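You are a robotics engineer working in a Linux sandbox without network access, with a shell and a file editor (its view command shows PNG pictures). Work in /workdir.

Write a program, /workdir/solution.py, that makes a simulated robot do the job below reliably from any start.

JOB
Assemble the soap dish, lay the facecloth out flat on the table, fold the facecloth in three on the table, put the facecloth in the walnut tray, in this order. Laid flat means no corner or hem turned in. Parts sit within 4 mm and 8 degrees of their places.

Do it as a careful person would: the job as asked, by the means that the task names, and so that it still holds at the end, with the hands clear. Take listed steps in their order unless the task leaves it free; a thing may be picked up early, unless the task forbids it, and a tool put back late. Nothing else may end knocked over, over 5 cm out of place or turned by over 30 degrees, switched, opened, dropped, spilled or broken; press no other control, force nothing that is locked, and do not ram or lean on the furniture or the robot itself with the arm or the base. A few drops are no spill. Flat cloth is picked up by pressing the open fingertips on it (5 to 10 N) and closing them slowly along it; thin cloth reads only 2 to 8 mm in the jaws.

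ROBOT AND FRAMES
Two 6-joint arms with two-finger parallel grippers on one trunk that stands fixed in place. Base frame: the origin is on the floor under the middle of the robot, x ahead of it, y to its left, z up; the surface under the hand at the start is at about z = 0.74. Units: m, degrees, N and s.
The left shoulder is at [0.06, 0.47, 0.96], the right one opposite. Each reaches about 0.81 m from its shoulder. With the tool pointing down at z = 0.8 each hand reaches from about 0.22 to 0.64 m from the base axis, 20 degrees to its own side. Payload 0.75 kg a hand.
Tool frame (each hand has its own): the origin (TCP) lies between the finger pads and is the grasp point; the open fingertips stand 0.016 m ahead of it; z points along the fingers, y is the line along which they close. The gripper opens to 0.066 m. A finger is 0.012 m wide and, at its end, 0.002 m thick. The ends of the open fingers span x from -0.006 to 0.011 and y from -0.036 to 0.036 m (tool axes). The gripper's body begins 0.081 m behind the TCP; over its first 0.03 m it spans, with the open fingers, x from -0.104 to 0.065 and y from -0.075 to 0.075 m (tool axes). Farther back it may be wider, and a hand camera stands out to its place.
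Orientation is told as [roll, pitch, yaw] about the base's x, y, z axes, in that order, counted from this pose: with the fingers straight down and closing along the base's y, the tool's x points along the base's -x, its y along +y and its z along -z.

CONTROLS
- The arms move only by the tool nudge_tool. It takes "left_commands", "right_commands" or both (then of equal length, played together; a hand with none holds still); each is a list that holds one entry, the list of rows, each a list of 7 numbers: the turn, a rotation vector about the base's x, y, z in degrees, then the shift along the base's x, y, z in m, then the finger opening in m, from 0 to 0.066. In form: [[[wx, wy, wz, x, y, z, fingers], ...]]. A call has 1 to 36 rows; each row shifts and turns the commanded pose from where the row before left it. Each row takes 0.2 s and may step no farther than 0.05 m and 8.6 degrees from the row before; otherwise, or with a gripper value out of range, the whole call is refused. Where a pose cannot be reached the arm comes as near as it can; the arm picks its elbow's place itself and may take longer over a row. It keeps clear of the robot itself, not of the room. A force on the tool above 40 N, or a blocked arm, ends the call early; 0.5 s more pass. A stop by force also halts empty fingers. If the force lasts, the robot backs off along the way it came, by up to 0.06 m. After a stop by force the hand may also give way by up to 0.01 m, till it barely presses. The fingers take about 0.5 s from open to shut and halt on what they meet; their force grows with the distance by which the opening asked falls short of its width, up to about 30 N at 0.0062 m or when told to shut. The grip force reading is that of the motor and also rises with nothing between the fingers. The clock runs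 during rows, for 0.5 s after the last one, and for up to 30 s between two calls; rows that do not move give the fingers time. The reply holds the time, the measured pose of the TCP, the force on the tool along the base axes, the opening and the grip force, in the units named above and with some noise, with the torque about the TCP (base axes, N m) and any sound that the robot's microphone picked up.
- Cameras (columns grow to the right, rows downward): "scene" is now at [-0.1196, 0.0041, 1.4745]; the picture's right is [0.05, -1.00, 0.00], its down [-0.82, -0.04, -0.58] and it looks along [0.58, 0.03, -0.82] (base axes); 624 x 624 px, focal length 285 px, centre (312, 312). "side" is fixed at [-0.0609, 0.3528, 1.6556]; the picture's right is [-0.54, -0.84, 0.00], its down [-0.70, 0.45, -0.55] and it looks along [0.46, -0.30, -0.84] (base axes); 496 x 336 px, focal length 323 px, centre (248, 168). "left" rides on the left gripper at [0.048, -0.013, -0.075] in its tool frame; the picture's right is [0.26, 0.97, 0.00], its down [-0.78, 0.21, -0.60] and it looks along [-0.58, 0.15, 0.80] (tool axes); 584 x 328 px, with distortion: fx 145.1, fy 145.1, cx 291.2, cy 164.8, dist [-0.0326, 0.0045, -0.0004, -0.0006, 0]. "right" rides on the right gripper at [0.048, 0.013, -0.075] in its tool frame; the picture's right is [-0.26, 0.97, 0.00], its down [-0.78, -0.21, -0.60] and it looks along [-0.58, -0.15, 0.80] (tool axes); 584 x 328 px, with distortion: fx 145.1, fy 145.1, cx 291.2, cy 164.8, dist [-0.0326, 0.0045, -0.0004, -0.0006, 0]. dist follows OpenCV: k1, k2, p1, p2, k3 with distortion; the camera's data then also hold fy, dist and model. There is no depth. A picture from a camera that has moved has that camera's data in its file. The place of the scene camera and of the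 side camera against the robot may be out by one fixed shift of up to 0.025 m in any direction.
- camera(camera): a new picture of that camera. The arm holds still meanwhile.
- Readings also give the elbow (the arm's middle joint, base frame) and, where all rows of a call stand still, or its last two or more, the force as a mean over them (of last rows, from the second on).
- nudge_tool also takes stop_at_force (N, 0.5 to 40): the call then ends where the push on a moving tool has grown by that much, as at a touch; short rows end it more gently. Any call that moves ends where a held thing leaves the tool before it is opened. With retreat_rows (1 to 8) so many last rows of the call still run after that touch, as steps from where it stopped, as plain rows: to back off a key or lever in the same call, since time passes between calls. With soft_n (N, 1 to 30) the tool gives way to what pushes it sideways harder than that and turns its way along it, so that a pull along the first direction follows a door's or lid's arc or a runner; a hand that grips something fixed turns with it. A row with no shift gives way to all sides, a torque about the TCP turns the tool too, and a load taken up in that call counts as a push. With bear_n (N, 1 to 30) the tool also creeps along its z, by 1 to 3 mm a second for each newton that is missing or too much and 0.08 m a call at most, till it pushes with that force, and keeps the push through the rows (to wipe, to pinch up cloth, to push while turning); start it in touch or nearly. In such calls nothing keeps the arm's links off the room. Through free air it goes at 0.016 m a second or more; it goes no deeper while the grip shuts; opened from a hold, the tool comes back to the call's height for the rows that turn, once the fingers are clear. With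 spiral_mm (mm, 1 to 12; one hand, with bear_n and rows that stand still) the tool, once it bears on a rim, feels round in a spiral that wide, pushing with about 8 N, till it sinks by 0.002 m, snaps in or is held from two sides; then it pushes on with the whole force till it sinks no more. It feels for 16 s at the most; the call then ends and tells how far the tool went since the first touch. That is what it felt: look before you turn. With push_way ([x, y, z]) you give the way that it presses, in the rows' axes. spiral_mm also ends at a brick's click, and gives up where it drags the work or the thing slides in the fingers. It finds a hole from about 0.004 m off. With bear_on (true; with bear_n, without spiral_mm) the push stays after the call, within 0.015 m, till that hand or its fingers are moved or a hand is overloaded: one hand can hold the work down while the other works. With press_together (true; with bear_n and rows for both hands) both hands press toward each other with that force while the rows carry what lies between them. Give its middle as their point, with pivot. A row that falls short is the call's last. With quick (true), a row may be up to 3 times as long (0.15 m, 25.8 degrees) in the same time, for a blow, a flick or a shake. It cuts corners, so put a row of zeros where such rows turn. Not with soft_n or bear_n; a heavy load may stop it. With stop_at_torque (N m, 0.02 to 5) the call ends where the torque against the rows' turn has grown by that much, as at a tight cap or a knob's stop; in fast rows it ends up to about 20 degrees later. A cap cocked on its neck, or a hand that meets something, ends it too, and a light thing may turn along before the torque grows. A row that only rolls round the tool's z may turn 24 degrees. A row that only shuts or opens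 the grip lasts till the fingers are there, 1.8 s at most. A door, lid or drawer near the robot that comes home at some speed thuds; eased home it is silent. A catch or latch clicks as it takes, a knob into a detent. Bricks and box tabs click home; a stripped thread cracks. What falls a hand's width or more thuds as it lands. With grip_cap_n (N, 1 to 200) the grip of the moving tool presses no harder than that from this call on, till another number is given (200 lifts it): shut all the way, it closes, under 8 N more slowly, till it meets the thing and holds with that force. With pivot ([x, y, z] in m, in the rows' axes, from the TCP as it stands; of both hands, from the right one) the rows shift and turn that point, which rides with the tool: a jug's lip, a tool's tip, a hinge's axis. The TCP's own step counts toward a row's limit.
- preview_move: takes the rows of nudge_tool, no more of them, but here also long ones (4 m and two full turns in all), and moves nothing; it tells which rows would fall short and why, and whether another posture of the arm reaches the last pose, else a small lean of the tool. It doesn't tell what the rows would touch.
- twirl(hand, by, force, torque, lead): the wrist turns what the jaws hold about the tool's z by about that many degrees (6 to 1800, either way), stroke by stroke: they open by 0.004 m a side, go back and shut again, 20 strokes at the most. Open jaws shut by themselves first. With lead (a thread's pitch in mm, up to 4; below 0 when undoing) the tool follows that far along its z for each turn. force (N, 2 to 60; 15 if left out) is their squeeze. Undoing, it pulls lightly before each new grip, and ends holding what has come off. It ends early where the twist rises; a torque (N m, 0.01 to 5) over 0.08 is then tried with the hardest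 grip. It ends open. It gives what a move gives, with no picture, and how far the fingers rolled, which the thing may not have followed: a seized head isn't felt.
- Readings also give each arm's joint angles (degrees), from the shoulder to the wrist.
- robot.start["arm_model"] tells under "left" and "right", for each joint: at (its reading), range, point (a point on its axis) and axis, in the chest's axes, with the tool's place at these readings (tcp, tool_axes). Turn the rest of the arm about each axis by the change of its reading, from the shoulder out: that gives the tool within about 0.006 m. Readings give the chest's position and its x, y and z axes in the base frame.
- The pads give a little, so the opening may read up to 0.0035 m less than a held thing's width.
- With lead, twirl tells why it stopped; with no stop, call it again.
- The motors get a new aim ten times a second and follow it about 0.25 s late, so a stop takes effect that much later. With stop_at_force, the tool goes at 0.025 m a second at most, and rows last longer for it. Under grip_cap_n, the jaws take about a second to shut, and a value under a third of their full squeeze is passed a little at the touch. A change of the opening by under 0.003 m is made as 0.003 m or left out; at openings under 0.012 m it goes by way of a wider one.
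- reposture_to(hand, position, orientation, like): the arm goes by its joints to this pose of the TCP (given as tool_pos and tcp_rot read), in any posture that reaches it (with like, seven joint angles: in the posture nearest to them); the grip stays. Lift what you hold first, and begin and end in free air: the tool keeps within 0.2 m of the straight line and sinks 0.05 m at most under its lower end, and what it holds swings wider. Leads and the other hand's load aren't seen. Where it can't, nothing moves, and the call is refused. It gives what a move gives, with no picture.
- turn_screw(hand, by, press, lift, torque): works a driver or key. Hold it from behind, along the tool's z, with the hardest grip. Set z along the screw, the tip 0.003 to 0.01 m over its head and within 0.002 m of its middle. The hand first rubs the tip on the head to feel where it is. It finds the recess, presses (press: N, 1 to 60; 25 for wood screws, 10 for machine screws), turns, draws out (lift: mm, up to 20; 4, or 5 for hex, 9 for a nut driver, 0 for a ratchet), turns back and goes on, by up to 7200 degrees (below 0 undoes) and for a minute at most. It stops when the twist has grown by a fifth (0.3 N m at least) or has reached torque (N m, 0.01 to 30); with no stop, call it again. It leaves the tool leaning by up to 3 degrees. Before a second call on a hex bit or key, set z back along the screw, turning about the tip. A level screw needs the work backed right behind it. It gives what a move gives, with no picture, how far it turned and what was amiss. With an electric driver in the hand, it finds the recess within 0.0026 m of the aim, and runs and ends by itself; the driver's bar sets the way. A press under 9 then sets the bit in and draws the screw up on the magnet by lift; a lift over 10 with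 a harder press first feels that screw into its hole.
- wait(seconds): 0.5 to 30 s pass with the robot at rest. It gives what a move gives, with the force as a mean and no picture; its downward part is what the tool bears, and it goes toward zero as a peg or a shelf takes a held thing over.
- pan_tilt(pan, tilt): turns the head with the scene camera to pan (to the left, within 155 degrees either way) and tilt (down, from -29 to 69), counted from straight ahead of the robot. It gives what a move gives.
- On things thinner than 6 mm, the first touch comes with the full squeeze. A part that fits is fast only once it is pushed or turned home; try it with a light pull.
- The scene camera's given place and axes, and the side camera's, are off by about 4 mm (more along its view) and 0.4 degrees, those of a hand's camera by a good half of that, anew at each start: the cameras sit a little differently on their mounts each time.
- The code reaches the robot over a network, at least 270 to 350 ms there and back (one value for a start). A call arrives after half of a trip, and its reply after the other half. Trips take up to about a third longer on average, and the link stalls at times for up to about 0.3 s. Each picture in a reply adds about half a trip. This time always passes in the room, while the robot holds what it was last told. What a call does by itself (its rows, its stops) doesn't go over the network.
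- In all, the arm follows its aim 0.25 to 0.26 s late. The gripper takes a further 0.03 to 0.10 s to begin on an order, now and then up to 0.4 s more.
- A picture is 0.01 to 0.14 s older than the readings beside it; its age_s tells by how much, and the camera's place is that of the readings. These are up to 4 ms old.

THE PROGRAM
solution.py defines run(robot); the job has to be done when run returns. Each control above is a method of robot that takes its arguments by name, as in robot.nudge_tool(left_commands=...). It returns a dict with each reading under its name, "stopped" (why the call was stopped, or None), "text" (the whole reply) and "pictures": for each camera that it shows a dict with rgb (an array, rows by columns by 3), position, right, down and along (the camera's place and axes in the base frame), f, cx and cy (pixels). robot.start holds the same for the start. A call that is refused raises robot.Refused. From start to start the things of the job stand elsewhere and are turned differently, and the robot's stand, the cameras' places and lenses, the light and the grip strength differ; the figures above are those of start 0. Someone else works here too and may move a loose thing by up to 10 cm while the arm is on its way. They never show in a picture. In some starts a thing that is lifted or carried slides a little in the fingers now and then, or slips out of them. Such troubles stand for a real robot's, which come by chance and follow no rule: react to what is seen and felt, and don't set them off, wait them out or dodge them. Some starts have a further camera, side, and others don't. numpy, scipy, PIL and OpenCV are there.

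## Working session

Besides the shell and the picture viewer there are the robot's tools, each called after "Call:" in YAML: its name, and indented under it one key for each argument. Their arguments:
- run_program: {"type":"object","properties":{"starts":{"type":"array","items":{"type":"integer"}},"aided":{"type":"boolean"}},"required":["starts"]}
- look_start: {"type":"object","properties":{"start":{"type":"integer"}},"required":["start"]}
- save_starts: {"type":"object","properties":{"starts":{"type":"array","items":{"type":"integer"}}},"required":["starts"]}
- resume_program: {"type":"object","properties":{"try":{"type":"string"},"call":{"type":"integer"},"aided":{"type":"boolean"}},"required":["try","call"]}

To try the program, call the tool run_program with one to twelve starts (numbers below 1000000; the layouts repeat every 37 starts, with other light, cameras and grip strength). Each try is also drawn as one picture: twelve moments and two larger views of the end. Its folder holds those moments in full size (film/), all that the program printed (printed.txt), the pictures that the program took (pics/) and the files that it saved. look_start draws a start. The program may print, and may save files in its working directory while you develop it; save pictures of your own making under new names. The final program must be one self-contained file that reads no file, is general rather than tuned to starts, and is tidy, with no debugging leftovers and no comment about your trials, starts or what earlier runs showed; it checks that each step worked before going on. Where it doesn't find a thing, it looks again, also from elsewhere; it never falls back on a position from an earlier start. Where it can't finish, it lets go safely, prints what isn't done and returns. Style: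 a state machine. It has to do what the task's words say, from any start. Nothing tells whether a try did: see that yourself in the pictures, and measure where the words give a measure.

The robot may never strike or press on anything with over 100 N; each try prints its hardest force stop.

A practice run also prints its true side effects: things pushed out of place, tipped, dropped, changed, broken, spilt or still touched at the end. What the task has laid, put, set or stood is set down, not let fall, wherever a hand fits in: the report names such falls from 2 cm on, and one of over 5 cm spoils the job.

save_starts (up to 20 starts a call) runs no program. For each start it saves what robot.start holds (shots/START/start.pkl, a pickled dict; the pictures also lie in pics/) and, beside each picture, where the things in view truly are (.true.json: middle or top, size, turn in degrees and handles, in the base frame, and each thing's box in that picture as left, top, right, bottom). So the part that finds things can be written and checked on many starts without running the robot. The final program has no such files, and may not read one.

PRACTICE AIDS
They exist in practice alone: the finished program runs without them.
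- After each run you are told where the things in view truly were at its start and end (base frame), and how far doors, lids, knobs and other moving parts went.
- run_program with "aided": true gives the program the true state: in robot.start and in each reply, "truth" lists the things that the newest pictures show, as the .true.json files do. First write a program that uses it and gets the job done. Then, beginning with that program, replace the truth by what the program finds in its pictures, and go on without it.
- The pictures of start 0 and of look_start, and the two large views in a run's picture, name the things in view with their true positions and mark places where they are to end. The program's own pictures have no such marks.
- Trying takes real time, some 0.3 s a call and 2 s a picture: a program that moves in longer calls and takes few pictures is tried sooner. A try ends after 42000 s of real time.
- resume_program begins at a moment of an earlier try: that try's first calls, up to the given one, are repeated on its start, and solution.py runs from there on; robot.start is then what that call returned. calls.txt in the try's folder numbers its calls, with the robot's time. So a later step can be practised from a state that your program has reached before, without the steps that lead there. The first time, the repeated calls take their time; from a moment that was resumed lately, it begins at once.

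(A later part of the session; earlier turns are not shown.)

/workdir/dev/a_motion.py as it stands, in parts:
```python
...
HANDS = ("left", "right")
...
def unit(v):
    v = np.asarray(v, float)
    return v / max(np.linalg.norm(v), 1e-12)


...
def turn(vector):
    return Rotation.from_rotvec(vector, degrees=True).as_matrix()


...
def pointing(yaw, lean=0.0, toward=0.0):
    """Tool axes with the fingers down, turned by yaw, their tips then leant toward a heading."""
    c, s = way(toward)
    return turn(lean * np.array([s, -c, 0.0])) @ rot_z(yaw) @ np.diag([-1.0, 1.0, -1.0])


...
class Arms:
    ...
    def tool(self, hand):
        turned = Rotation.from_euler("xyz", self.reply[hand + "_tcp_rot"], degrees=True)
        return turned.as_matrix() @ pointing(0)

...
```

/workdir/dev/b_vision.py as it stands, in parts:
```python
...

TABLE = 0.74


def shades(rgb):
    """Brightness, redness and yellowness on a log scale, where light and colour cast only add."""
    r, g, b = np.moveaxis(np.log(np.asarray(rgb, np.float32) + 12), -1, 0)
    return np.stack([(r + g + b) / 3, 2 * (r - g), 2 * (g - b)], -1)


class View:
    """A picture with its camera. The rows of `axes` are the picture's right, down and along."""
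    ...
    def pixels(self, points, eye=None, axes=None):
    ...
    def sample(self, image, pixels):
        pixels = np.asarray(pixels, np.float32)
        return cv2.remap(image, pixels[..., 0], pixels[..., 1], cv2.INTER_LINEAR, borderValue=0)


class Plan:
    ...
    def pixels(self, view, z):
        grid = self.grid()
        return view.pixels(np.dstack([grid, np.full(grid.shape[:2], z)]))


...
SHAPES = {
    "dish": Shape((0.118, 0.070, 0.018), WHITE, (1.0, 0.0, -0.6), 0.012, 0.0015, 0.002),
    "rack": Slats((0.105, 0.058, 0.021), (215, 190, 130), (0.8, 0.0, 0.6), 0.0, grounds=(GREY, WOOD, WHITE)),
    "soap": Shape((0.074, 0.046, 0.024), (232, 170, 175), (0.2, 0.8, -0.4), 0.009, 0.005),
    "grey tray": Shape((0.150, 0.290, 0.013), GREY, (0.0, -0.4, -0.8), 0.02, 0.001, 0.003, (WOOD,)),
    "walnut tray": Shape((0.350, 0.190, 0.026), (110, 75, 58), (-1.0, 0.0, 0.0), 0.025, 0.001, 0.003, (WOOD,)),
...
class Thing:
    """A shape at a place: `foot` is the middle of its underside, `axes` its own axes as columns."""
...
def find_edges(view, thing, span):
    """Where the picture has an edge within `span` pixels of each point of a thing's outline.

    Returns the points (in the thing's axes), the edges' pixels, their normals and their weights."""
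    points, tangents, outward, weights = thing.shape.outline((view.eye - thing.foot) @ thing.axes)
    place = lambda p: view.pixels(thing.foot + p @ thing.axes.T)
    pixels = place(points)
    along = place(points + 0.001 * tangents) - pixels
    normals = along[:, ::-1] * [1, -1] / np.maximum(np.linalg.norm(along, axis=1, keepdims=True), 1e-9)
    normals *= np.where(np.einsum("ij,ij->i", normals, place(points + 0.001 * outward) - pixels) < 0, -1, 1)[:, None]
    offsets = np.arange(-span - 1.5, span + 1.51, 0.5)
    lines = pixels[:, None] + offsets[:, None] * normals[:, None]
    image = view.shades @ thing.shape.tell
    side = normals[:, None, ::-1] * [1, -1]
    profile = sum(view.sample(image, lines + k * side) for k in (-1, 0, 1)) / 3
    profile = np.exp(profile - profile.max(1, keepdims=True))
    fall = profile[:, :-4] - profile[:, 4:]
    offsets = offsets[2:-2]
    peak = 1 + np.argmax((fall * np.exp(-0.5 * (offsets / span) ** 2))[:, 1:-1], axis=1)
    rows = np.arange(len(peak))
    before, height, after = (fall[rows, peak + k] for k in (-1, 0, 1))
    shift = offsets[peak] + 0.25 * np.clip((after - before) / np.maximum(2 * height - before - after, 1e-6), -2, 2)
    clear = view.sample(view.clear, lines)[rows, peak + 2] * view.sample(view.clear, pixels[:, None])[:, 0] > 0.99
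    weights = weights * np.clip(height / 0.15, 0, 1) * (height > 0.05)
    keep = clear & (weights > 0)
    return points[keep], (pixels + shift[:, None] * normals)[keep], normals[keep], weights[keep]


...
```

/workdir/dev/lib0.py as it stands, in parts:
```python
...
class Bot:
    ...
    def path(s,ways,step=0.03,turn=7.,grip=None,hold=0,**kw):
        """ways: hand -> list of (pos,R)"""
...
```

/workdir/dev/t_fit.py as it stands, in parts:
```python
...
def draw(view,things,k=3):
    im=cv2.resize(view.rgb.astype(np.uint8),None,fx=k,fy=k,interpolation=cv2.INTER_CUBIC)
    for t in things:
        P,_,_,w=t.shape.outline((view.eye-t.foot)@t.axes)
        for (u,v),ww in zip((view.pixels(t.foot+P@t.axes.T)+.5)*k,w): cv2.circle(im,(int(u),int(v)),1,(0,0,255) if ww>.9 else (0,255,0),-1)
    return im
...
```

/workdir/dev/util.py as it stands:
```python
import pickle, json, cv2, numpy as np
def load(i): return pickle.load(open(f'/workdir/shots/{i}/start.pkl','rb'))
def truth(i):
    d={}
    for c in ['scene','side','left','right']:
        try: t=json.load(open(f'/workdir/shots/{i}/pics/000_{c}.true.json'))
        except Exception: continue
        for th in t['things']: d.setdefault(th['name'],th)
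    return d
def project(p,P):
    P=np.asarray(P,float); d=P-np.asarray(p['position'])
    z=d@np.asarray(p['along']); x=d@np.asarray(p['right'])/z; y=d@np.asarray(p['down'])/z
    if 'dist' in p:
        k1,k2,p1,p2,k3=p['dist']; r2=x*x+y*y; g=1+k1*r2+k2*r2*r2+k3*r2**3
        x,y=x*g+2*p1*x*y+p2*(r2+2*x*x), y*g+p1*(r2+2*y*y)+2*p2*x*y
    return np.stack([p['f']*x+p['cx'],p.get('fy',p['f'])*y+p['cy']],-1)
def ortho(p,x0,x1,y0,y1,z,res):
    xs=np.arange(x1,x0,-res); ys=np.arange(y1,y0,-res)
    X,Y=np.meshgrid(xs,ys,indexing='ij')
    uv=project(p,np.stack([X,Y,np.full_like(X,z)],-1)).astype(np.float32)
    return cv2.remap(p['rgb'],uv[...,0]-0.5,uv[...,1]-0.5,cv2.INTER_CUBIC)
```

```bash
cd /workdir; cat solution.py; cat dev/t_fit.py dev/t_finger2.py; cat dev/lib0.py; ls runs/005_start4; cat shots/0/pics/000_scene.true.json | head -c 3000
```

```text
import sys; sys.path.insert(0,'/workdir/dev')
from a_motion import *
from dbg import *
def run(robot):
    a=Arms(robot); d=Dbg(robot,a)
    c=d.corners()[3]; m=np.array(d.truth['facecloth']['centre']); yt=d.truth['table']['top'][1]
    u=unit((m-c)[:2]); g=c[:2]+u*0.02; yaw=heading(u)-90
    def go(h,p,R,**k):
        a.go({h:(p,R)},**k); print('err',(a.position(h)-p)*1000,turn_between(R,a.tool(h)),a.reply['stopped'],'out of reach' in a.reply['text'])
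    go('right',np.array([0.3,-0.5,1.0]),pointing(0))
    R=reaching('left',at(g,0.757),yaw)
    go('left',at(g,0.82),R,jaw=0.04)
    go('left',at(g,0.772),R)
    a.jaws(['left'],0.04,5,bear_n=7)
    a.jaws(['left'],0.0,10,bear_n=7); d.show('shut')
    go('left',at(g,0.82),R,step=0.015)
    p=at(g,1.19); go('left',p,reaching('left',p,yaw))
    p=np.array([.45,0.05,1.19]); go('left',p,reaching('left',p,yaw))
    d.pic('scene','hang'); robot.wait(seconds=2); d.pic('scene','hang')
    p=np.array([.5,-0.05,1.15]); go('left',p,reaching('left',p,yaw))
    p=np.array([.5,0.1,0.95]); go('left',p,reaching('left',p,yaw))
    d.pic('scene','lay')
    p=np.array([.5,0.33,0.8]); go('left',p,reaching('left',p,yaw))
    d.pic('scene','lay')
import sys; sys.path.insert(0,'/workdir/dev')
from b_vision import *
import pickle,glob,time
np.set_printoptions(precision=2,suppress=True,linewidth=200)
NAMES={'dish':'china soap dish','rack':'bamboo soap rack','soap':'pink rose soap','grey tray':'grey soap tray','walnut tray':'walnut tray'}
def true_things(T):
    o={}
    for n,m in NAMES.items():
        if m in T:
            t=T[m]; c=t.get('centre',t.get('top')); yaw=t['yaw']+(90 if 'tray' in n else 0)
            o[n]=Thing(n,at(c,t['foot_top_z'][0] if 'foot_top_z' in t else 0.74),rot_z(yaw))
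    return o
def draw(view,things,k=3):
    im=cv2.resize(view.rgb.astype(np.uint8),None,fx=k,fy=k,interpolation=cv2.INTER_CUBIC)
    for t in things:
        P,_,_,w=t.shape.outline((view.eye-t.foot)@t.axes)
        for (u,v),ww in zip((view.pixels(t.foot+P@t.axes.T)+.5)*k,w): cv2.circle(im,(int(u),int(v)),1,(0,0,255) if ww>.9 else (0,255,0),-1)
    return im
if __name__=='__main__':
  out=[]
  for run in sys.argv[1:]:
    T={}
    fs=sorted(glob.glob(f'/workdir/runs/{run}/p*left*.pkl'))[:16]
    ims=[]
    for f in fs:
        p=pickle.load(open(f,'rb')); T.update(true_things(p['truth']))
        v=View(p); v.hide_fingers(); t0=time.time()
        found={n:search(v,n,0.746,T[n].foot,0.05) for n in ('dish','rack','soap')}
        good=[n for n in found if found[n][0]>0.6]
        t1=time.time()
        print(f[-16:],{n:round(s,2) for n,(s,t) in found.items()},end=' ')
        if len(good)<2: print(); continue
        A=np.array([found[n][1].foot[:2] for n in good]);B=np.array([T[n].foot[:2] for n in good])
        a=A-A.mean(0);b=B-B.mean(0); ang=heading([(a*b).sum(),(a[:,0]*b[:,1]-a[:,1]*b[:,0]).sum()])
        eye0,ax0=v.eye.copy(),v.axes.copy(); Q=rot_z(ang)
        eye1=Q@(eye0-at(A.mean(0),0))+at(B.mean(0),0); ax1=ax0@Q.T
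        piv=at(B.mean(0),.76)
        def model(x):
            R=turn(x[3:6]); return [(v,piv+R@(eye1-piv)+x[:3],ax1@R.T,T[n]) for n in ('dish','rack','soap','grey tray')]
        x,sh=fit(model,[.02]*3+[5]*3,(10,8,5,5,3,2))
        r=p['reading']; tcp=np.array(r['left_tool_pos']); tool=Rotation.from_euler('xyz',r['left_tcp_rot'],degrees=True).as_matrix()@pointing(0)
        D=v.axes.T@ax0; tcp2=v.eye+D@(tcp-eye0)
        q=inverse('left',tcp,tool); q2=inverse('left',tcp2,D@tool)
        print(np.array(sh),'dp',(tcp2-tcp)*1000,'dr',turn_between(np.eye(3),D),'dq',q2-q,'t %.2f %.2f'%(t1-t0,time.time()-t1))
        out.append((run,tcp,tool,tcp2,D@tool,r,sh))
        ims.append(draw(v,[T[n] for n in ('dish','rack','soap','grey tray')],2)[:400,200:960])
    cv2.imwrite('/workdir/view/s.png',np.vstack([np.hstack(ims[i:i+2]) for i in range(0,6,2)])[:,:,::-1])
  pickle.dump(out,open('/workdir/dev/poses.pkl','wb'))
import sys; sys.path.insert(0,'/workdir/dev')
from b_vision import *
from util import load
import scipy.sparse as sp
np.set_printoptions(precision=4,suppress=True,linewidth=200)
class F:
    tell=np.array([-1,0,0],np.float32)
    def __init__(s,g): s.g=np.array(g)
    def outline(s,eye,w=.066):
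        xa,xb,z,xf,xn,yn,yo=s.g; P=[];T=[];N=[]
        for sg in (-1,1):
            y=w/2
            for a,b,n,lo,hi,k in [((xa,y,z),(xb,y,z),(0,0,1),.25,.75,4),((xa,y,z),(xf,y,-.02),(-1,0,0),.1,.9,10),((xb,y+yo,z),(xn,y+yn,-.02),(1,0,0),.1,.7,10)]:
                a=np.array(a)*[1,sg,1];b=np.array(b)*[1,sg,1]
                for t in np.linspace(lo,hi,k): P.append(a+t*(b-a));T.append(unit(b-a));N.append(n)
        return np.array(P),np.array(T),np.array(N,float),np.ones(len(P))
g=np.array([-.005,.006,.016,-.012,.014,.012,.001])
V=[]
for h in HANDS:
    M=[]
    for i in range(37):
        s=load(i); v=View(s['pictures'][h]); tool=Rotation.from_euler('xyz',s[h+'_tcp_rot'],degrees=True).as_matrix()@pointing(0)
        v.eye=tool.T@(v.eye-s[h+'_tool_pos']); v.axes=v.axes@tool; v.e0=v.eye.copy(); v.a0=v.axes.copy(); v.h=h; V.append(v); M.append(np.r_[v.eye,v.axes.ravel()])
    print(h,np.mean(M,0),np.std(M,0))
X=np.zeros((len(V),6))
SHAPES['f']=F(g)
for span in (12,8,5,3,2):
    SHAPES['f'].g=g; th=Thing('f',np.zeros(3),np.eye(3)); E=[]
    for v,x in zip(V,X):
        v.eye=v.e0+x[:3]*.0023; v.axes=v.a0@turn(x[3:]*.23).T
        pts,pix,nr,w=find_edges(v,th,span); P=th.shape.outline(0)[0]
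        idx=[np.argmin(np.linalg.norm(P-p,axis=1)) for p in pts]; E.append((idx,pix,nr,w))
    def res(z):
        P=F(z[:7]*.001).outline(0)[0]; x=z[7:].reshape(-1,6)
        return np.concatenate([np.einsum('ij,ij->i',v.pixels(P[e[0]],v.e0+y[:3]*.0023,v.a0@turn(y[3:]*.23).T)-e[1],e[2])*e[3]*2 for v,y,e in zip(V,x,E)]+[z[7:]])
    n=[len(e[0]) for e in E]
    S=sp.vstack([sp.hstack([np.ones((sum(n),7)),sp.block_diag([np.ones((k,6)) for k in n])]),sp.hstack([np.zeros((X.size,7)),sp.eye(X.size)])])
    r=optimize.least_squares(res,np.r_[g*1000,X.ravel()],jac_sparsity=S,loss='soft_l1',f_scale=span/2,max_nfev=30)
    g=r.x[:7]*.001; X=r.x[7:].reshape(-1,6); print(span,g,np.median(np.abs(r.fun[:sum(n)]))/2,X.std(0),X[:37].mean(0),X[37:].mean(0))
import t_fit
cv2.imwrite('/workdir/view/s.png',np.vstack([t_fit.draw(V[k],[th],4)[420:900,500:1800] for k in (3,50)])[:,:,::-1])
import numpy as np, cv2, pickle, os
from scipy.spatial.transform import Rotation as Rot
R0=np.diag([-1.,1,-1])
SH={'left':np.array([.06,.47,.96]),'right':np.array([.06,-.47,.96])}
def rpy(r): return Rot.from_euler('xyz',r,degrees=True).as_matrix()@R0
def down(yaw,tilt=0,azim=0):
    a=np.radians(azim)
    return Rot.from_rotvec(np.radians(tilt)*np.array([np.sin(a),-np.cos(a),0])).as_matrix()@rpy([0,0,yaw])
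def reach(h,p,yaw,lim=0.575):
    d=np.asarray(p)-SH[h]; az=np.degrees(np.arctan2(d[1],d[0]))
    for t in range(0,60):
        R=down(yaw,t,az)
        if np.linalg.norm(d-0.2*R[:,2])<lim: break
    return R
class Bot:
    def __init__(s,robot):
        s.robot=robot; s.r=robot.start; s.n=0
        s.grip={h:(0.066 if s.r[h+'_grip_width']>0.06 else (0.0 if s.r[h+'_gripper_force']>8 else s.r[h+'_grip_width'])) for h in SH}
        s.log=[]
    def pos(s,h): return np.array(s.r[h+'_tool_pos'])
    def rot(s,h): return rpy(s.r[h+'_tcp_rot'])
    def show(s,tag,hs=('left','right')):
        r=s.r
        print('%-14s t=%.1f stop=%s'%(tag,r['t'],r['stopped']))
        for h in hs: print('     ',h,r[h+'_tool_pos'],r[h+'_tcp_rot'],'F',r[h+'_force'],'w',r[h+'_grip_width'],r[h+'_gripper_force'])
    def send(s,rows,**kw):
        n=max(len(v) for v in rows.values())
        for h in rows:
            rows[h]=[list(map(float,x)) for x in rows[h]]
            rows[h]+= [[0]*6+[rows[h][-1][6]]]*(n-len(rows[h])); s.grip[h]=rows[h][-1][6]
        for i in range(0,n,36):
            s.r=s.robot.nudge_tool(**{h+'_commands':[v[i:i+36]] for h,v in rows.items()},**kw)
            if s.r['stopped']: break
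        return s.r
    def path(s,ways,step=0.03,turn=7.,grip=None,hold=0,**kw):
        """ways: hand -> list of (pos,R)"""
        cur={h:(s.pos(h),s.rot(h)) for h in ways}; rows={h:[] for h in ways}
        for k in range(len(next(iter(ways.values())))):
            d={}
            for h in ways:
                p,R=ways[h][k]; R=cur[h][1] if R is None else R; p=np.asarray(p,float)
                d[h]=np.r_[Rot.from_matrix(R@cur[h][1].T).as_rotvec(degrees=True),p-cur[h][0]]; cur[h]=(p,R)
            n=max(1,int(np.ceil(max(max(np.linalg.norm(v[:3])/turn,np.linalg.norm(v[3:])/step) for v in d.values()))))
            for h in ways:
                g=s.grip[h] if grip is None else grip
                rows[h]+=[list(d[h]/n)+[g]]*n
        for h in ways: rows[h]+=[[0]*6+[rows[h][-1][6]]]*hold
        return s.send(rows,**kw)
    def go(s,h,p,R=None,fix=0,**kw):
        s.path({h:[(p,R)]},**kw)
        for i in range(fix):
            if np.linalg.norm(s.pos(h)-p)<0.001: break
            s.path({h:[(p,R)]})
    def jaws(s,hs,w,n=1,**kw):
        s.send({h:[[0]*6+[x] for x in np.linspace(min(s.grip[h],.066),w,n+1)[1:]] for h in hs},**kw)
    def pic(s,cam,tag=''):
        r=s.robot.camera(camera=cam); p=r['pictures'][cam]
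        s.truth={}
        for t in r.get('truth',[]): s.truth.setdefault(t['name'],t)
        p=dict(p); p['reading']={k:v for k,v in s.r.items() if k not in('pictures','text','truth')}; p['truth']=s.truth; p['cam']=cam; p['tag']=tag
        pickle.dump(p,open('p%03d_%s_%s.pkl'%(s.n,cam,tag),'wb')); s.n+=1
        c=s.truth.get('facecloth')
        if c and tag: print('   pic',s.n-1,cam,tag,c['own_corners'],c['lies_open'],c['top_z'], {k:v for k,v in c.items() if k not in('own_corners','lies_open','top_z','name','corners','box')})
        return p

L1,A1,L2,L3=0.30585,np.radians(11.227),0.3,0.1997
def Rz(a): c,s=np.cos(a),np.sin(a); return np.array([[c,-s,0],[s,c,0],[0,0,1.]])
def Ry(a): c,s=np.cos(a),np.sin(a); return np.array([[c,0,s],[0,1.,0],[-s,0,c]])
def fk(h,q):
    q=np.radians(q); B=Rz(q[0]); F=B@Ry(q[1]+q[2])
    R=F@Rz(q[3])@Ry(q[4])@Rz(q[5])
    return SH[h]+B@Ry(q[1]+A1)[:,2]*L1+F[:,2]*L2+R[:,2]*L3,R
def ik(h,p,R):
    w=np.asarray(p)-L3*R[:,2]-SH[h]; d=np.linalg.norm(w)
    az=np.arctan2(w[1],w[0]); th=np.arctan2(np.hypot(w[0],w[1]),w[2])
    a=np.arccos(np.clip((L1**2+d*d-L2**2)/(2*L1*d),-1,1)); b=np.arccos(np.clip((L2**2+d*d-L1**2)/(2*L2*d),-1,1))
    q1=th-a-A1; q2=th+b-q1
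    M=(Rz(az)@Ry(q1+q2)).T@R
    q4=np.arccos(np.clip(M[2,2],-1,1)); q3=np.arctan2(M[1,2],M[0,2]); q5=np.arctan2(M[2,1],-M[2,0])
    return np.degrees([az,q1,q2,q3,q4,q5])
def jac(h,q):
    p,R=fk(h,q); J=np.zeros((6,6))
    for j in range(6):
        e=np.zeros(6); e[j]=0.01; p2,R2=fk(h,np.asarray(q)+e)
        J[:3,j]=(p2-p)/np.radians(.01); J[3:,j]=Rot.from_matrix(R2@R.T).as_rotvec()/np.radians(.01)
    return J
calls.txt
film
film.png
log.pkl
p000_scene_.pkl
p001_left_.pkl
p002_left_.pkl
p003_right_.pkl
p004_left_.pkl
p005_left_.pkl
p006_right_.pkl
p007_left_.pkl
p008_left_.pkl
p009_right_.pkl
p010_left_.pkl
p011_left_.pkl
p012_right_.pkl
p013_left_.pkl
p014_left_.pkl
p015_right_.pkl
p016_left_.pkl
p017_left_.pkl
p018_right_.pkl
p019_left_.pkl
p020_left_.pkl
p021_right_.pkl
p022_left_.pkl
p023_left_.pkl
p024_right_.pkl
p025_left_.pkl
p026_left_.pkl
p027_right_.pkl
p028_left_.pkl
p029_left_.pkl
p030_right_.pkl
p031_left_.pkl
p032_left_.pkl
p033_right_.pkl
p034_left_.pkl
p035_left_.pkl
p036_right_.pkl
pics
printed.txt
solution.py
{"time_s": 0.0, "things": [{"name": "china soap dish", "centre": [0.283, 0.198, 0.755], "size": [0.118, 0.07, 0.018], "yaw": -1.0, "tilt": 0, "foot_top_z": [0.746, 0.764], "box": [240, 317, 271, 355]}, {"name": "bamboo soap rack", "centre": [0.284, 0.298, 0.756], "size": [0.105, 0.058, 0.021], "yaw": -1.0, "tilt": 0, "foot_top_z": [0.746, 0.767], "box": [207, 316, 236, 350]}, {"name": "pink rose soap", "centre": [0.285, 0.386, 0.758], "size": [0.074, 0.046, 0.024], "yaw": -1.0, "tilt": 0, "foot_top_z": [0.746, 0.77], "box": [180, 319, 203, 344]}, {"name": "facecloth", "centre": [0.536, 0.316, 0.757], "corners": [[0.433, 0.272, 0.759], [0.485, 0.198, 0.743], [0.64, 0.279, 0.753], [0.509, 0.437, 0.751]], "top_z": 0.79, "own_corners": [[0.64, 0.279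, 0.753], [0.553, 0.354, 0.742], [0.555, 0.388, 0.756], [0.485, 0.198, 0.743]], "lies_open": 0.35, "box": [196, 249, 266, 295]}, {"name": "table", "top": [0.588, -0.128, 0.74], "size": [1.253, 0.8], "yaw": 90.0}, {"name": "walnut tray", "top": [0.416, -0.32, 0.746], "size": [0.174, 0.334], "yaw": 74.0}, {"name": "grey soap tray", "centre": [0.284, 0.286, 0.746], "size": [0.29, 0.15, 0.013], "yaw": -91.0, "tilt": 0, "foot_top_z": [0.74, 0.753], "box": [170, 311, 279, 357]}, {"name": "walnut tray", "centre": [0.416, -0.32, 0.753], "size": [0.19, 0.35, 0.026], "yaw": -106.0, "tilt": 0, "foot_top_z": [0.74, 0.766], "box": [389, 259, 462, 363]}]}
```

View /workdir/start0/pics/000_scene.png

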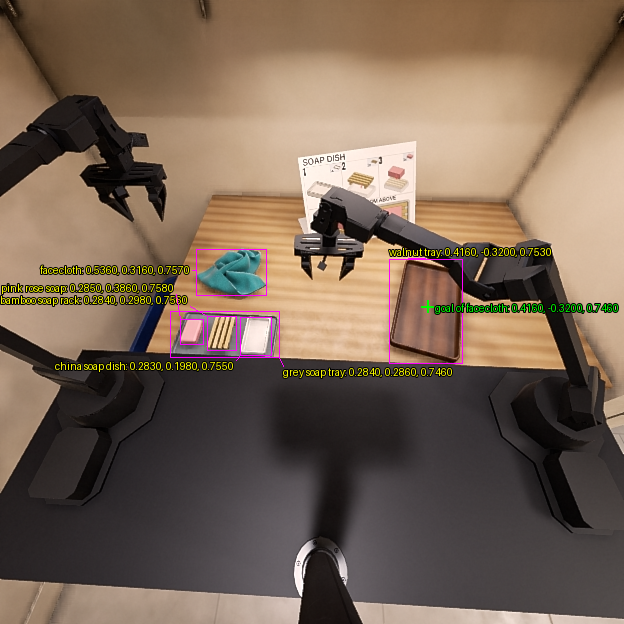

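```bash
cd /workdir; python3 - <<'E'
import re
s=open('dev/t_finger2.py').read()
s=s.replace(",((xb,y+yo,z),(xn,y+yn,-.02),(1,0,0),.1,.7,10)]","]")
s=s.replace("g=np.array([-.005,.006,.016,-.012,.014,.012,.001])","g=np.array([-.0002,.0086,.0155,-.006,.014,.012,.001])")
s=s.replace("for span in (12,8,5,3,2)","for span in (6,4,3,2)")
open('dev/t_finger2.py','w').write(s)
E
time python3 dev/t_finger2.py
```

```text
left [ 0.0479 -0.0128 -0.0756  0.2561  0.9667  0.0002 -0.7755  0.2056 -0.5969 -0.577   0.1527  0.8023] [0.0007 0.0007 0.0001 0.0009 0.0002 0.0012 0.0007 0.001  0.0009 0.0009 0.0011 0.0006]
right [ 0.0477  0.0127 -0.0744 -0.2559  0.9667  0.0002 -0.7756 -0.2052 -0.5969 -0.577  -0.1529  0.8023] [0.0003 0.0003 0.0002 0.0008 0.0002 0.001  0.0006 0.0009 0.0008 0.0008 0.001  0.0006]
6 [ 0.0003  0.0675  0.0161 -0.005   0.014   0.012   0.001 ] 0.30616496446726477 [0.6653 0.723  1.1325 3.901  0.7417 1.7065] [-0.1941  0.3336  0.672   0.703   0.2094  0.1252] [ 0.1766 -0.6168  0.5444 -3.1027 -0.1859  1.316 ]
4 [ 0.0002  0.1082  0.013  -0.0048  0.014   0.012   0.001 ] 0.31538963402177456 [0.9504 0.8041 1.3659 2.7437 0.6349 1.9377] [-0.3764  0.4087 -0.6167  0.8901  0.3293  0.4713] [ 0.3202 -0.6349  0.1946 -2.16   -0.0863  0.1927]
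3 [ 0.0003  0.1441  0.012  -0.0049  0.014   0.012   0.001 ] 0.2816648033965703 [0.9909 0.7806 1.7254 1.9655 0.4826 2.2291] [-0.4123  0.3817 -0.8919  0.645   0.1643  0.6687] [ 0.3212 -0.5791  0.3087 -1.691  -0.0552  0.2565]
2 [ 0.0003  0.2144  0.0118 -0.0051  0.014   0.012   0.001 ] 0.2536335219851278 [0.9731 0.7739 1.5931 1.5445 0.2987 1.889 ] [-0.3995  0.3698 -0.5955  0.6137  0.1247  0.5013] [ 0.2495 -0.5842  0.1617 -1.5814 -0.0548  0.2133]
real	0m7.739s
user	0m7.284s
sys	0m0.532s
```

View /workdir/view/s.png

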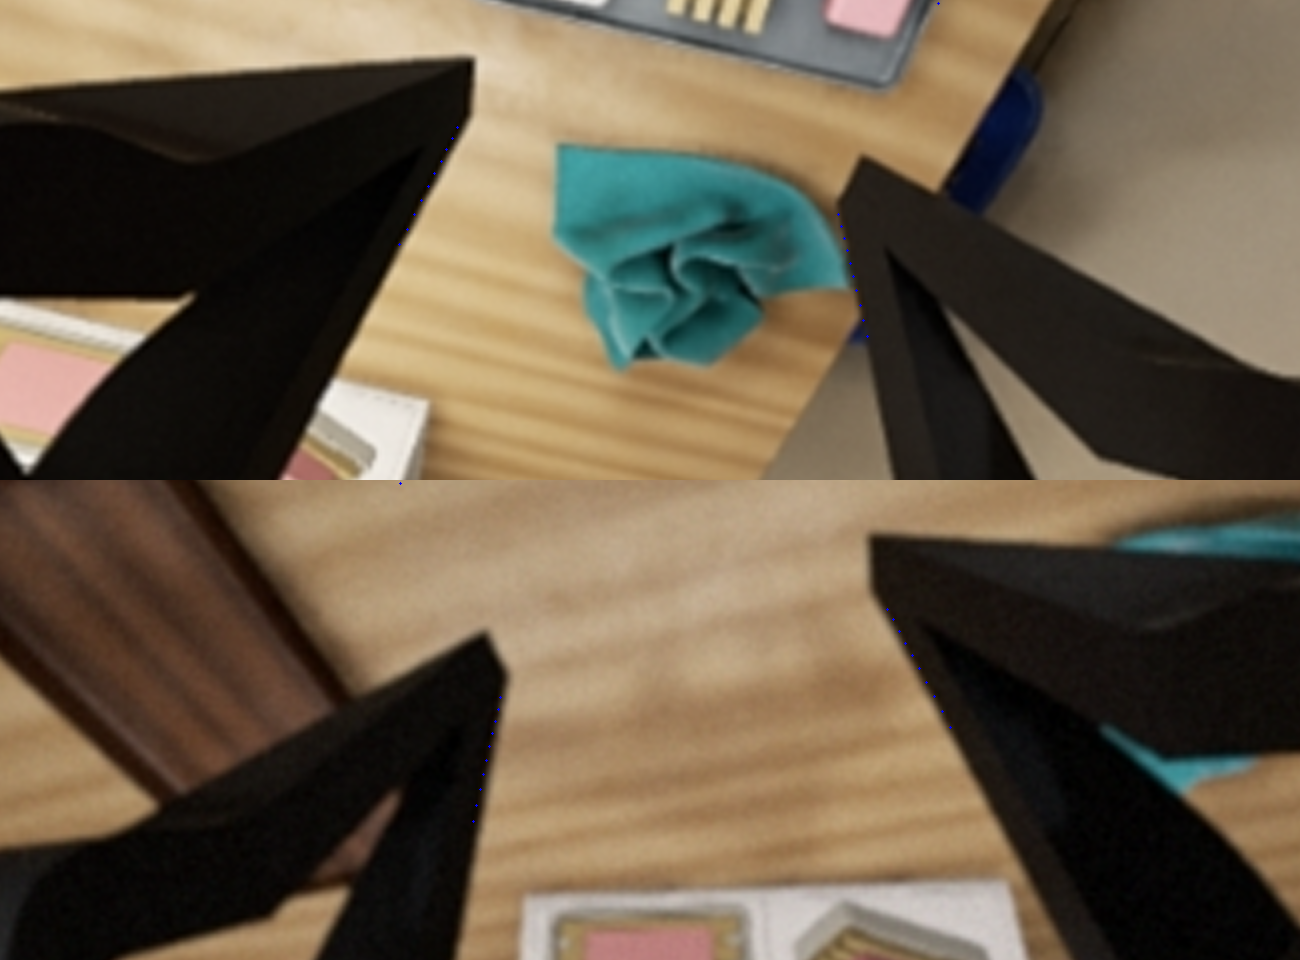

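```bash
cd /workdir; cat > dev/t_finger2.py <<'E'
import sys; sys.path.insert(0,'/workdir/dev')
from b_vision import *
from util import load
import scipy.sparse as sp
np.set_printoptions(precision=4,suppress=True,linewidth=200)
class F:
    tell=np.array([-1,0,0],np.float32)
    def __init__(s,g): s.g=np.array(g)
    def outline(s,eye,w=.066):
        xa,xb,z,xf,xn1,xn2=s.g; P=[];T=[];N=[]
        for sg in (-1,1):
            y=w/2; xn=xn1 if sg*eye[1]>0 else xn2
            for a,b,n,lo,hi,k in [((xa,y,z),(xb,y,z),(0,0,1),.3,.7,4),((xa,y,z),(xf,y,-.02),(-1,0,0),.1,.8,8),((xb,y,z),(xn,y+.015,-.004),(1,0,0),.15,.8,8)]:
                a=np.array(a)*[1,sg,1];b=np.array(b)*[1,sg,1]
                for t in np.linspace(lo,hi,k): P.append(a+t*(b-a));T.append(unit(b-a));N.append(n)
        return np.array(P),np.array(T),np.array(N,float),np.ones(len(P))
V=[]
for h in HANDS:
    for i in range(37):
        s=load(i); v=View(s['pictures'][h]); tool=Rotation.from_euler('xyz',s[h+'_tcp_rot'],degrees=True).as_matrix()@pointing(0)
        v.eye=tool.T@(v.eye-s[h+'_tool_pos']); v.axes=v.axes@tool; v.e0=v.eye.copy(); v.a0=v.axes.copy(); v.h=h; V.append(v)
v=V[3]
def dist(P,a,b):
    a=(np.array(a)+[500,420])/4-.5;b=(np.array(b)+[500,420])/4-.5; p=v.pixels(P); d=unit(b-a); return (p-a)[0]*d[1]-(p-a)[1]*d[0]
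xn1=optimize.brentq(lambda x:dist([x,-.048,-.004],(472,58),(0,92)),-.02,.05)
xn2=optimize.brentq(lambda x:dist([x,.048,-.004],(862,157),(1240,365)),-.02,.05)
g=np.array([-.0002,.0086,.0155,-.005,xn1,xn2]); print(g)
X=np.zeros((len(V),6))
SHAPES['f']=F(g); n0=len(g)
for span in (6,4,3,2):
    SHAPES['f'].g=g; th=Thing('f',np.zeros(3),np.eye(3)); E=[]
    for v,x in zip(V,X):
        v.eye=v.e0+x[:3]*.0023; v.axes=v.a0@turn(x[3:]*.23).T
        pts,pix,nr,w=find_edges(v,th,span); P=th.shape.outline(v.e0)[0]
        idx=[np.argmin(np.linalg.norm(P-p,axis=1)) for p in pts]; E.append((idx,pix,nr,w))
    def res(z):
        P={h:F(z[:n0]*.001).outline([0,-1 if h=='left' else 1,0])[0] for h in HANDS}; x=z[n0:].reshape(-1,6)
        return np.concatenate([np.einsum('ij,ij->i',v.pixels(P[v.h][e[0]],v.e0+y[:3]*.0023,v.a0@turn(y[3:]*.23).T)-e[1],e[2])*e[3]*1 for v,y,e in zip(V,x,E)]+[z[n0:]])
    n=[len(e[0]) for e in E]
    S=sp.vstack([sp.hstack([np.ones((sum(n),n0)),sp.block_diag([np.ones((k,6)) for k in n])]),sp.hstack([np.zeros((X.size,n0)),sp.eye(X.size)])])
    r=optimize.least_squares(res,np.r_[g*1000,X.ravel()],jac_sparsity=S,loss='soft_l1',f_scale=span/2,max_nfev=30)
    g=r.x[:n0]*.001; X=r.x[n0:].reshape(-1,6); print(span,g,np.median(np.abs(r.fun[:sum(n)])),X.std(0),X[:37].mean(0),X[37:].mean(0))
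import t_fit
for v,x in zip(V,X): v.eye=v.e0+x[:3]*.0023; v.axes=v.a0@turn(x[3:]*.23).T
cv2.imwrite('/workdir/view/s.png',np.vstack([t_fit.draw(V[k],[th],4)[420:900,500:1800] for k in (3,50)])[:,:,::-1])
E
time python3 dev/t_finger2.py
```

```text
[-0.0002  0.0086  0.0155 -0.005   0.0107  0.0105]
6 [-0.0006  0.0087  0.0145 -0.0035  0.01    0.011 ] 0.5955997798219757 [0.6104 0.5735 1.2059 1.1577 0.4167 1.3307] [-0.0561  0.2618  0.3096 -0.3045  0.1448  1.0288] [ 0.06   -0.3415 -0.157  -1.2225 -0.1412  1.2261]
4 [-0.0004  0.0087  0.0143 -0.0048  0.0103  0.0113] 0.38749106726044236 [0.7593 0.7282 1.5245 1.0856 0.2867 1.2509] [-0.101   0.2943  0.5138  0.0447  0.1377  0.5735] [ 0.1046 -0.3441 -0.2621 -1.1657 -0.1346  1.1149]
3 [-0.0002  0.0087  0.0143 -0.0057  0.0106  0.0115] 0.320341379701259 [0.8712 0.7628 1.7314 0.8487 0.1749 1.3981] [-0.1119  0.302   0.6278  0.3682  0.1015  0.0023] [ 0.1344 -0.2497 -0.2624 -0.8076 -0.0981  1.05  ]
2 [-0.0001  0.0089  0.0145 -0.006   0.0107  0.0116] 0.29399808499613705 [0.9122 0.7524 1.7887 0.9892 0.1106 1.7287] [-0.1177  0.2909  0.6872  0.5988  0.049  -0.5807] [ 0.1391 -0.2444 -0.1796 -0.8342 -0.0428  1.0816]
real	0m4.117s
user	0m3.542s
sys	0m0.541s
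```

View /workdir/view/s.png

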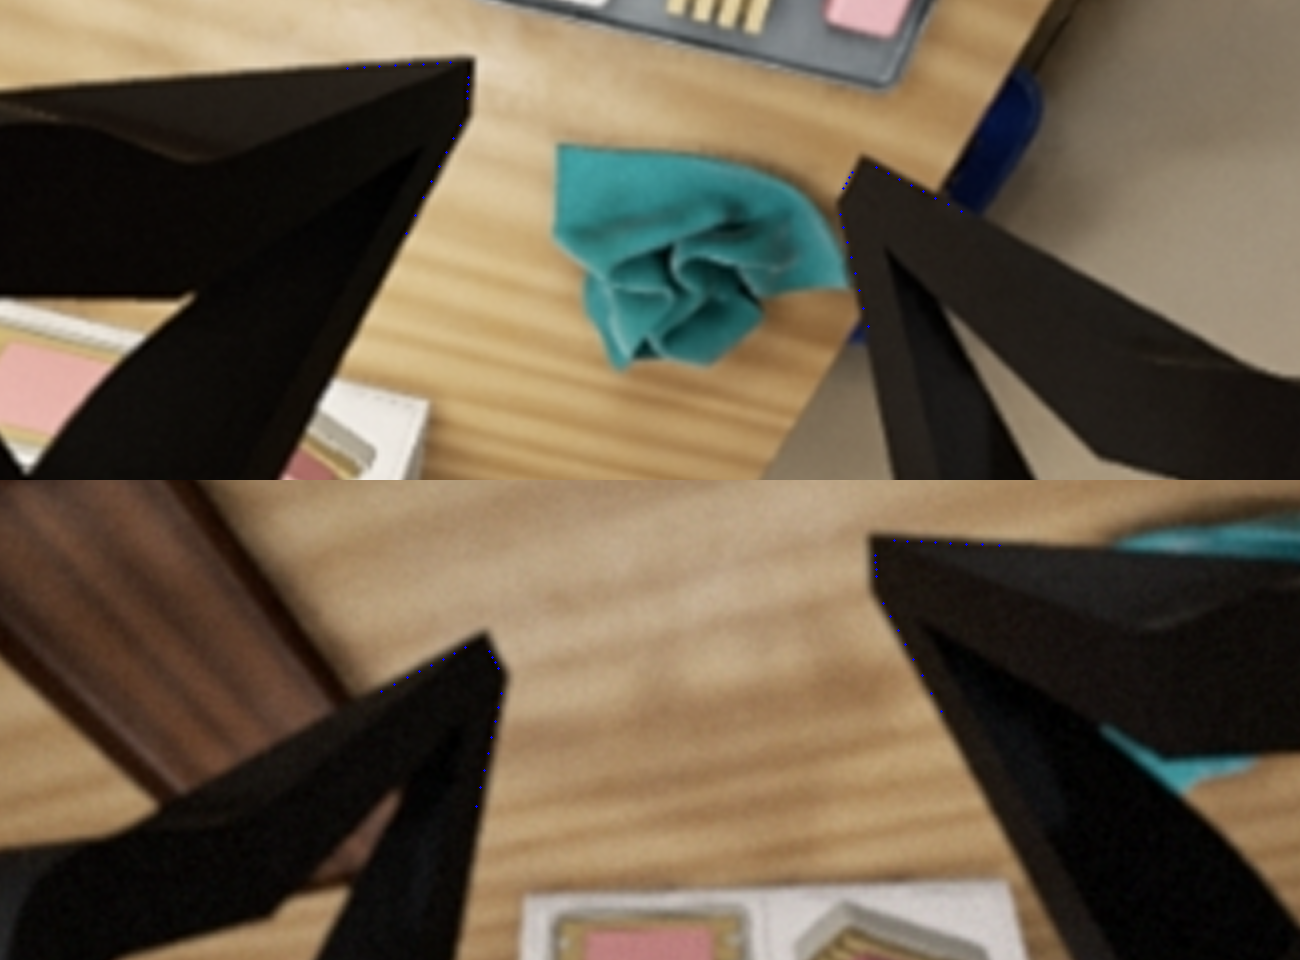

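```bash
cd /workdir; python3 - <<'E'
s=open('dev/t_finger2.py').read()
s=s.replace("xa,xb,z,xf,xn1,xn2=s.g;","xa,xb,z,xf,xn1,xn2,ya,yb,yf=s.g;")
s=s.replace("[((xa,y,z),(xb,y,z),(0,0,1),.3,.7,4),((xa,y,z),(xf,y,-.02),(-1,0,0),.1,.8,8),((xb,y,z),","[((xa,y+ya,z),(xb,y+yb,z),(0,0,1),.3,.7,4),((xa,y+ya,z),(xf,y+yf,-.02),(-1,0,0),.1,.8,8),((xb,y+yb,z),")
s=s.replace("xn1,xn2]); print(g)","xn1,xn2,0,0,0]); print(g, {load(i)[h+'_grip_width'] for i in range(37) for h in HANDS})")
s=s.replace("for span in (6,4,3,2)","for span in (8,6,4,3,2,2)").replace("max_nfev=30","max_nfev=60,tr_solver='lsmr',x_scale='jac'")
open('dev/t_finger2.py','w').write(s)
E
time python3 dev/t_finger2.py
```

```text
[-0.0002  0.0086  0.0155 -0.005   0.0107  0.0105  0.      0.      0.    ] {0.066, 0.0659, 0.0661}
8 [ 0.0021  0.0112  0.0088 -0.0031  0.0096  0.0109 -0.0022 -0.0022  0.0006] 0.8735504623875608 [0.708  0.7026 1.2205 1.0674 0.4228 1.7102] [-0.014   0.4417  0.2306 -1.451   0.2027  2.1681] [ 0.0114 -0.5825 -0.1529 -0.949  -0.2028  1.4164]
6 [ 0.0012  0.0108  0.0096 -0.0072  0.0096  0.011  -0.0018 -0.0019  0.0036] 0.8355949249970356 [0.8603 0.7668 1.5477 1.0899 0.3502 2.8043] [ 0.0828  0.373   0.2571 -1.6925  0.0967  3.1846] [-0.0691 -0.5856 -0.1247 -1.1131 -0.0852  1.4959]
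4 [ 0.0037  0.0123  0.006  -0.0113  0.0096  0.0111 -0.0032 -0.0031  0.0055] 0.6578045194127429 [0.8875 0.9615 1.71   0.9257 0.2139 3.571 ] [ 0.092   0.6004  0.366  -1.4214  0.015   3.815 ] [-0.0715 -0.7402 -0.1589 -0.8548 -0.0045  1.5324]
3 [ 0.0042  0.0124  0.0058 -0.0168  0.0097  0.0111 -0.0032 -0.0031  0.0082] 0.4882568854542342 [0.8993 0.9972 1.7619 0.7697 0.1749 4.218 ] [ 0.1352  0.662   0.3745 -0.994  -0.0458  3.9245] [-0.0976 -0.6986 -0.1261 -0.5644  0.0549  1.3984]
2 [ 0.0038  0.012   0.0068 -0.0208  0.0098  0.0112 -0.0028 -0.0027  0.0103] 0.3582542001572807 [0.9231 0.976  1.8194 0.6172 0.1454 4.5399] [ 0.1261  0.6781  0.4834 -0.668  -0.0299  3.9421] [-0.0612 -0.5766 -0.1574 -0.3701  0.0372  1.3343]
2 [ 0.0032  0.0115  0.008  -0.0227  0.0098  0.0112 -0.0023 -0.0023  0.0114] 0.33572986030884466 [0.9229 0.9549 1.8091 0.5011 0.1573 4.88  ] [ 0.1036  0.6347  0.5889 -0.5239 -0.0325  3.9305] [-0.0354 -0.4922 -0.2088 -0.3475  0.0393  1.2874]
real	0m8.416s
user	0m7.748s
sys	0m0.595s
```

```bash
cd /workdir; python3 - <<'E'
s=open('dev/b_vision.py').read()
s=s.replace('''def shades(rgb):
    """Brightness, redness and yellowness on a log scale, where light and colour cast only add."""
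    r, g, b = np.moveaxis(np.log(np.asarray(rgb, np.float32) + 12), -1, 0)
    return np.stack([(r + g + b) / 3, 2 * (r - g), 2 * (g - b)], -1)
''','''MIX = np.array([[1 / 3, 2, 0], [1 / 3, -2, 2], [1 / 3, 0, -2]], np.float32)


def shades(rgb):
    """Brightness, redness and yellowness on a log scale, where light and colour cast only add."""
    return np.log(np.asarray(rgb, np.float32) + 12) @ MIX
''').replace("TABLE = 0.74\n\n\nMIX","TABLE = 0.74\nMIX")
s=s.replace('''    image = view.shades @ thing.shape.tell
    side = normals[:, None, ::-1] * [1, -1]
    profile = sum(view.sample(image, lines + k * side) for k in (-1, 0, 1)) / 3
    profile = np.exp(profile - profile.max(1, keepdims=True))
''','''    side = normals[:, None, ::-1] * [1, -1]
    colours = 12 + sum(view.sample(view.rgb, lines + k * side) for k in (-1, 0, 1)) / 3
    profile = colours / colours.max(1, keepdims=True) @ MIX @ thing.shape.tell
''')
open('dev/b_vision.py','w').write(s)
s=open('dev/t_finger2.py').read()
s=s.replace(",tr_solver='lsmr',x_scale='jac'",",tr_options={'atol':1e-12,'btol':1e-12,'maxiter':2000}")
open('dev/t_finger2.py','w').write(s)
E
time python3 dev/t_finger2.py
```

```text
[-0.0002  0.0086  0.0155 -0.005   0.0107  0.0105  0.      0.      0.    ] {0.066, 0.0659, 0.0661}
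8 [-0.0002  0.0099  0.0141 -0.0087  0.0108  0.0114 -0.001  -0.0009  0.001 ] 0.19414691829894304 [0.8111 0.7435 1.0737 0.6531 0.2274 0.8912] [-0.0175  0.3218  0.0836 -0.3677  0.0907  0.2908] [ 0.0228 -0.2352 -0.0432 -0.2492 -0.0877  0.3774]
6 [-0.0005  0.0098  0.0144 -0.0106  0.0109  0.0113 -0.0009 -0.0008  0.0018] 0.16232103483758079 [0.9149 0.7716 1.2094 0.6676 0.1738 1.0115] [ 0.0129  0.3616 -0.0179 -0.3813  0.0567  0.4113] [ 0.0061 -0.219  -0.0093 -0.1894 -0.0538  0.3228]
4 [-0.0005  0.0097  0.0144 -0.0111  0.0109  0.0113 -0.0008 -0.0008  0.002 ] 0.14203017337406848 [0.924  0.7746 1.2639 0.6255 0.1434 1.2075] [ 0.0253  0.3594 -0.0293 -0.3348  0.0514  0.4031] [ 0.0095 -0.2044 -0.0524 -0.1609 -0.0475  0.2875]
3 [-0.0005  0.0096  0.0146 -0.0115  0.011   0.0114 -0.0007 -0.0006  0.0022] 0.12498175475767051 [0.9517 0.7745 1.323  0.5131 0.1145 1.0424] [ 0.048   0.3483 -0.0647 -0.2671  0.042   0.3448] [ 0.0173 -0.1819 -0.0768 -0.1541 -0.0374  0.2987]
2 [-0.0006  0.0094  0.0151 -0.0121  0.011   0.0115 -0.0006 -0.0004  0.0024] 0.10833188979475132 [0.9743 0.7706 1.3652 0.4116 0.0841 0.8476] [ 0.0765  0.3259 -0.1005 -0.201   0.0334  0.2487] [ 0.0225 -0.1474 -0.0891 -0.1451 -0.0288  0.3094]
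2 [-0.0006  0.0094  0.015  -0.0122  0.011   0.0115 -0.0006 -0.0004  0.0025] 0.10436572589161104 [0.9924 0.7672 1.3946 0.3137 0.0756 0.5775] [ 0.0919  0.3188 -0.118  -0.1206  0.0257  0.0514] [ 0.0234 -0.1457 -0.1206 -0.1256 -0.0214  0.2839]
real	0m5.322s
user	0m5.035s
sys	0m0.451s
```

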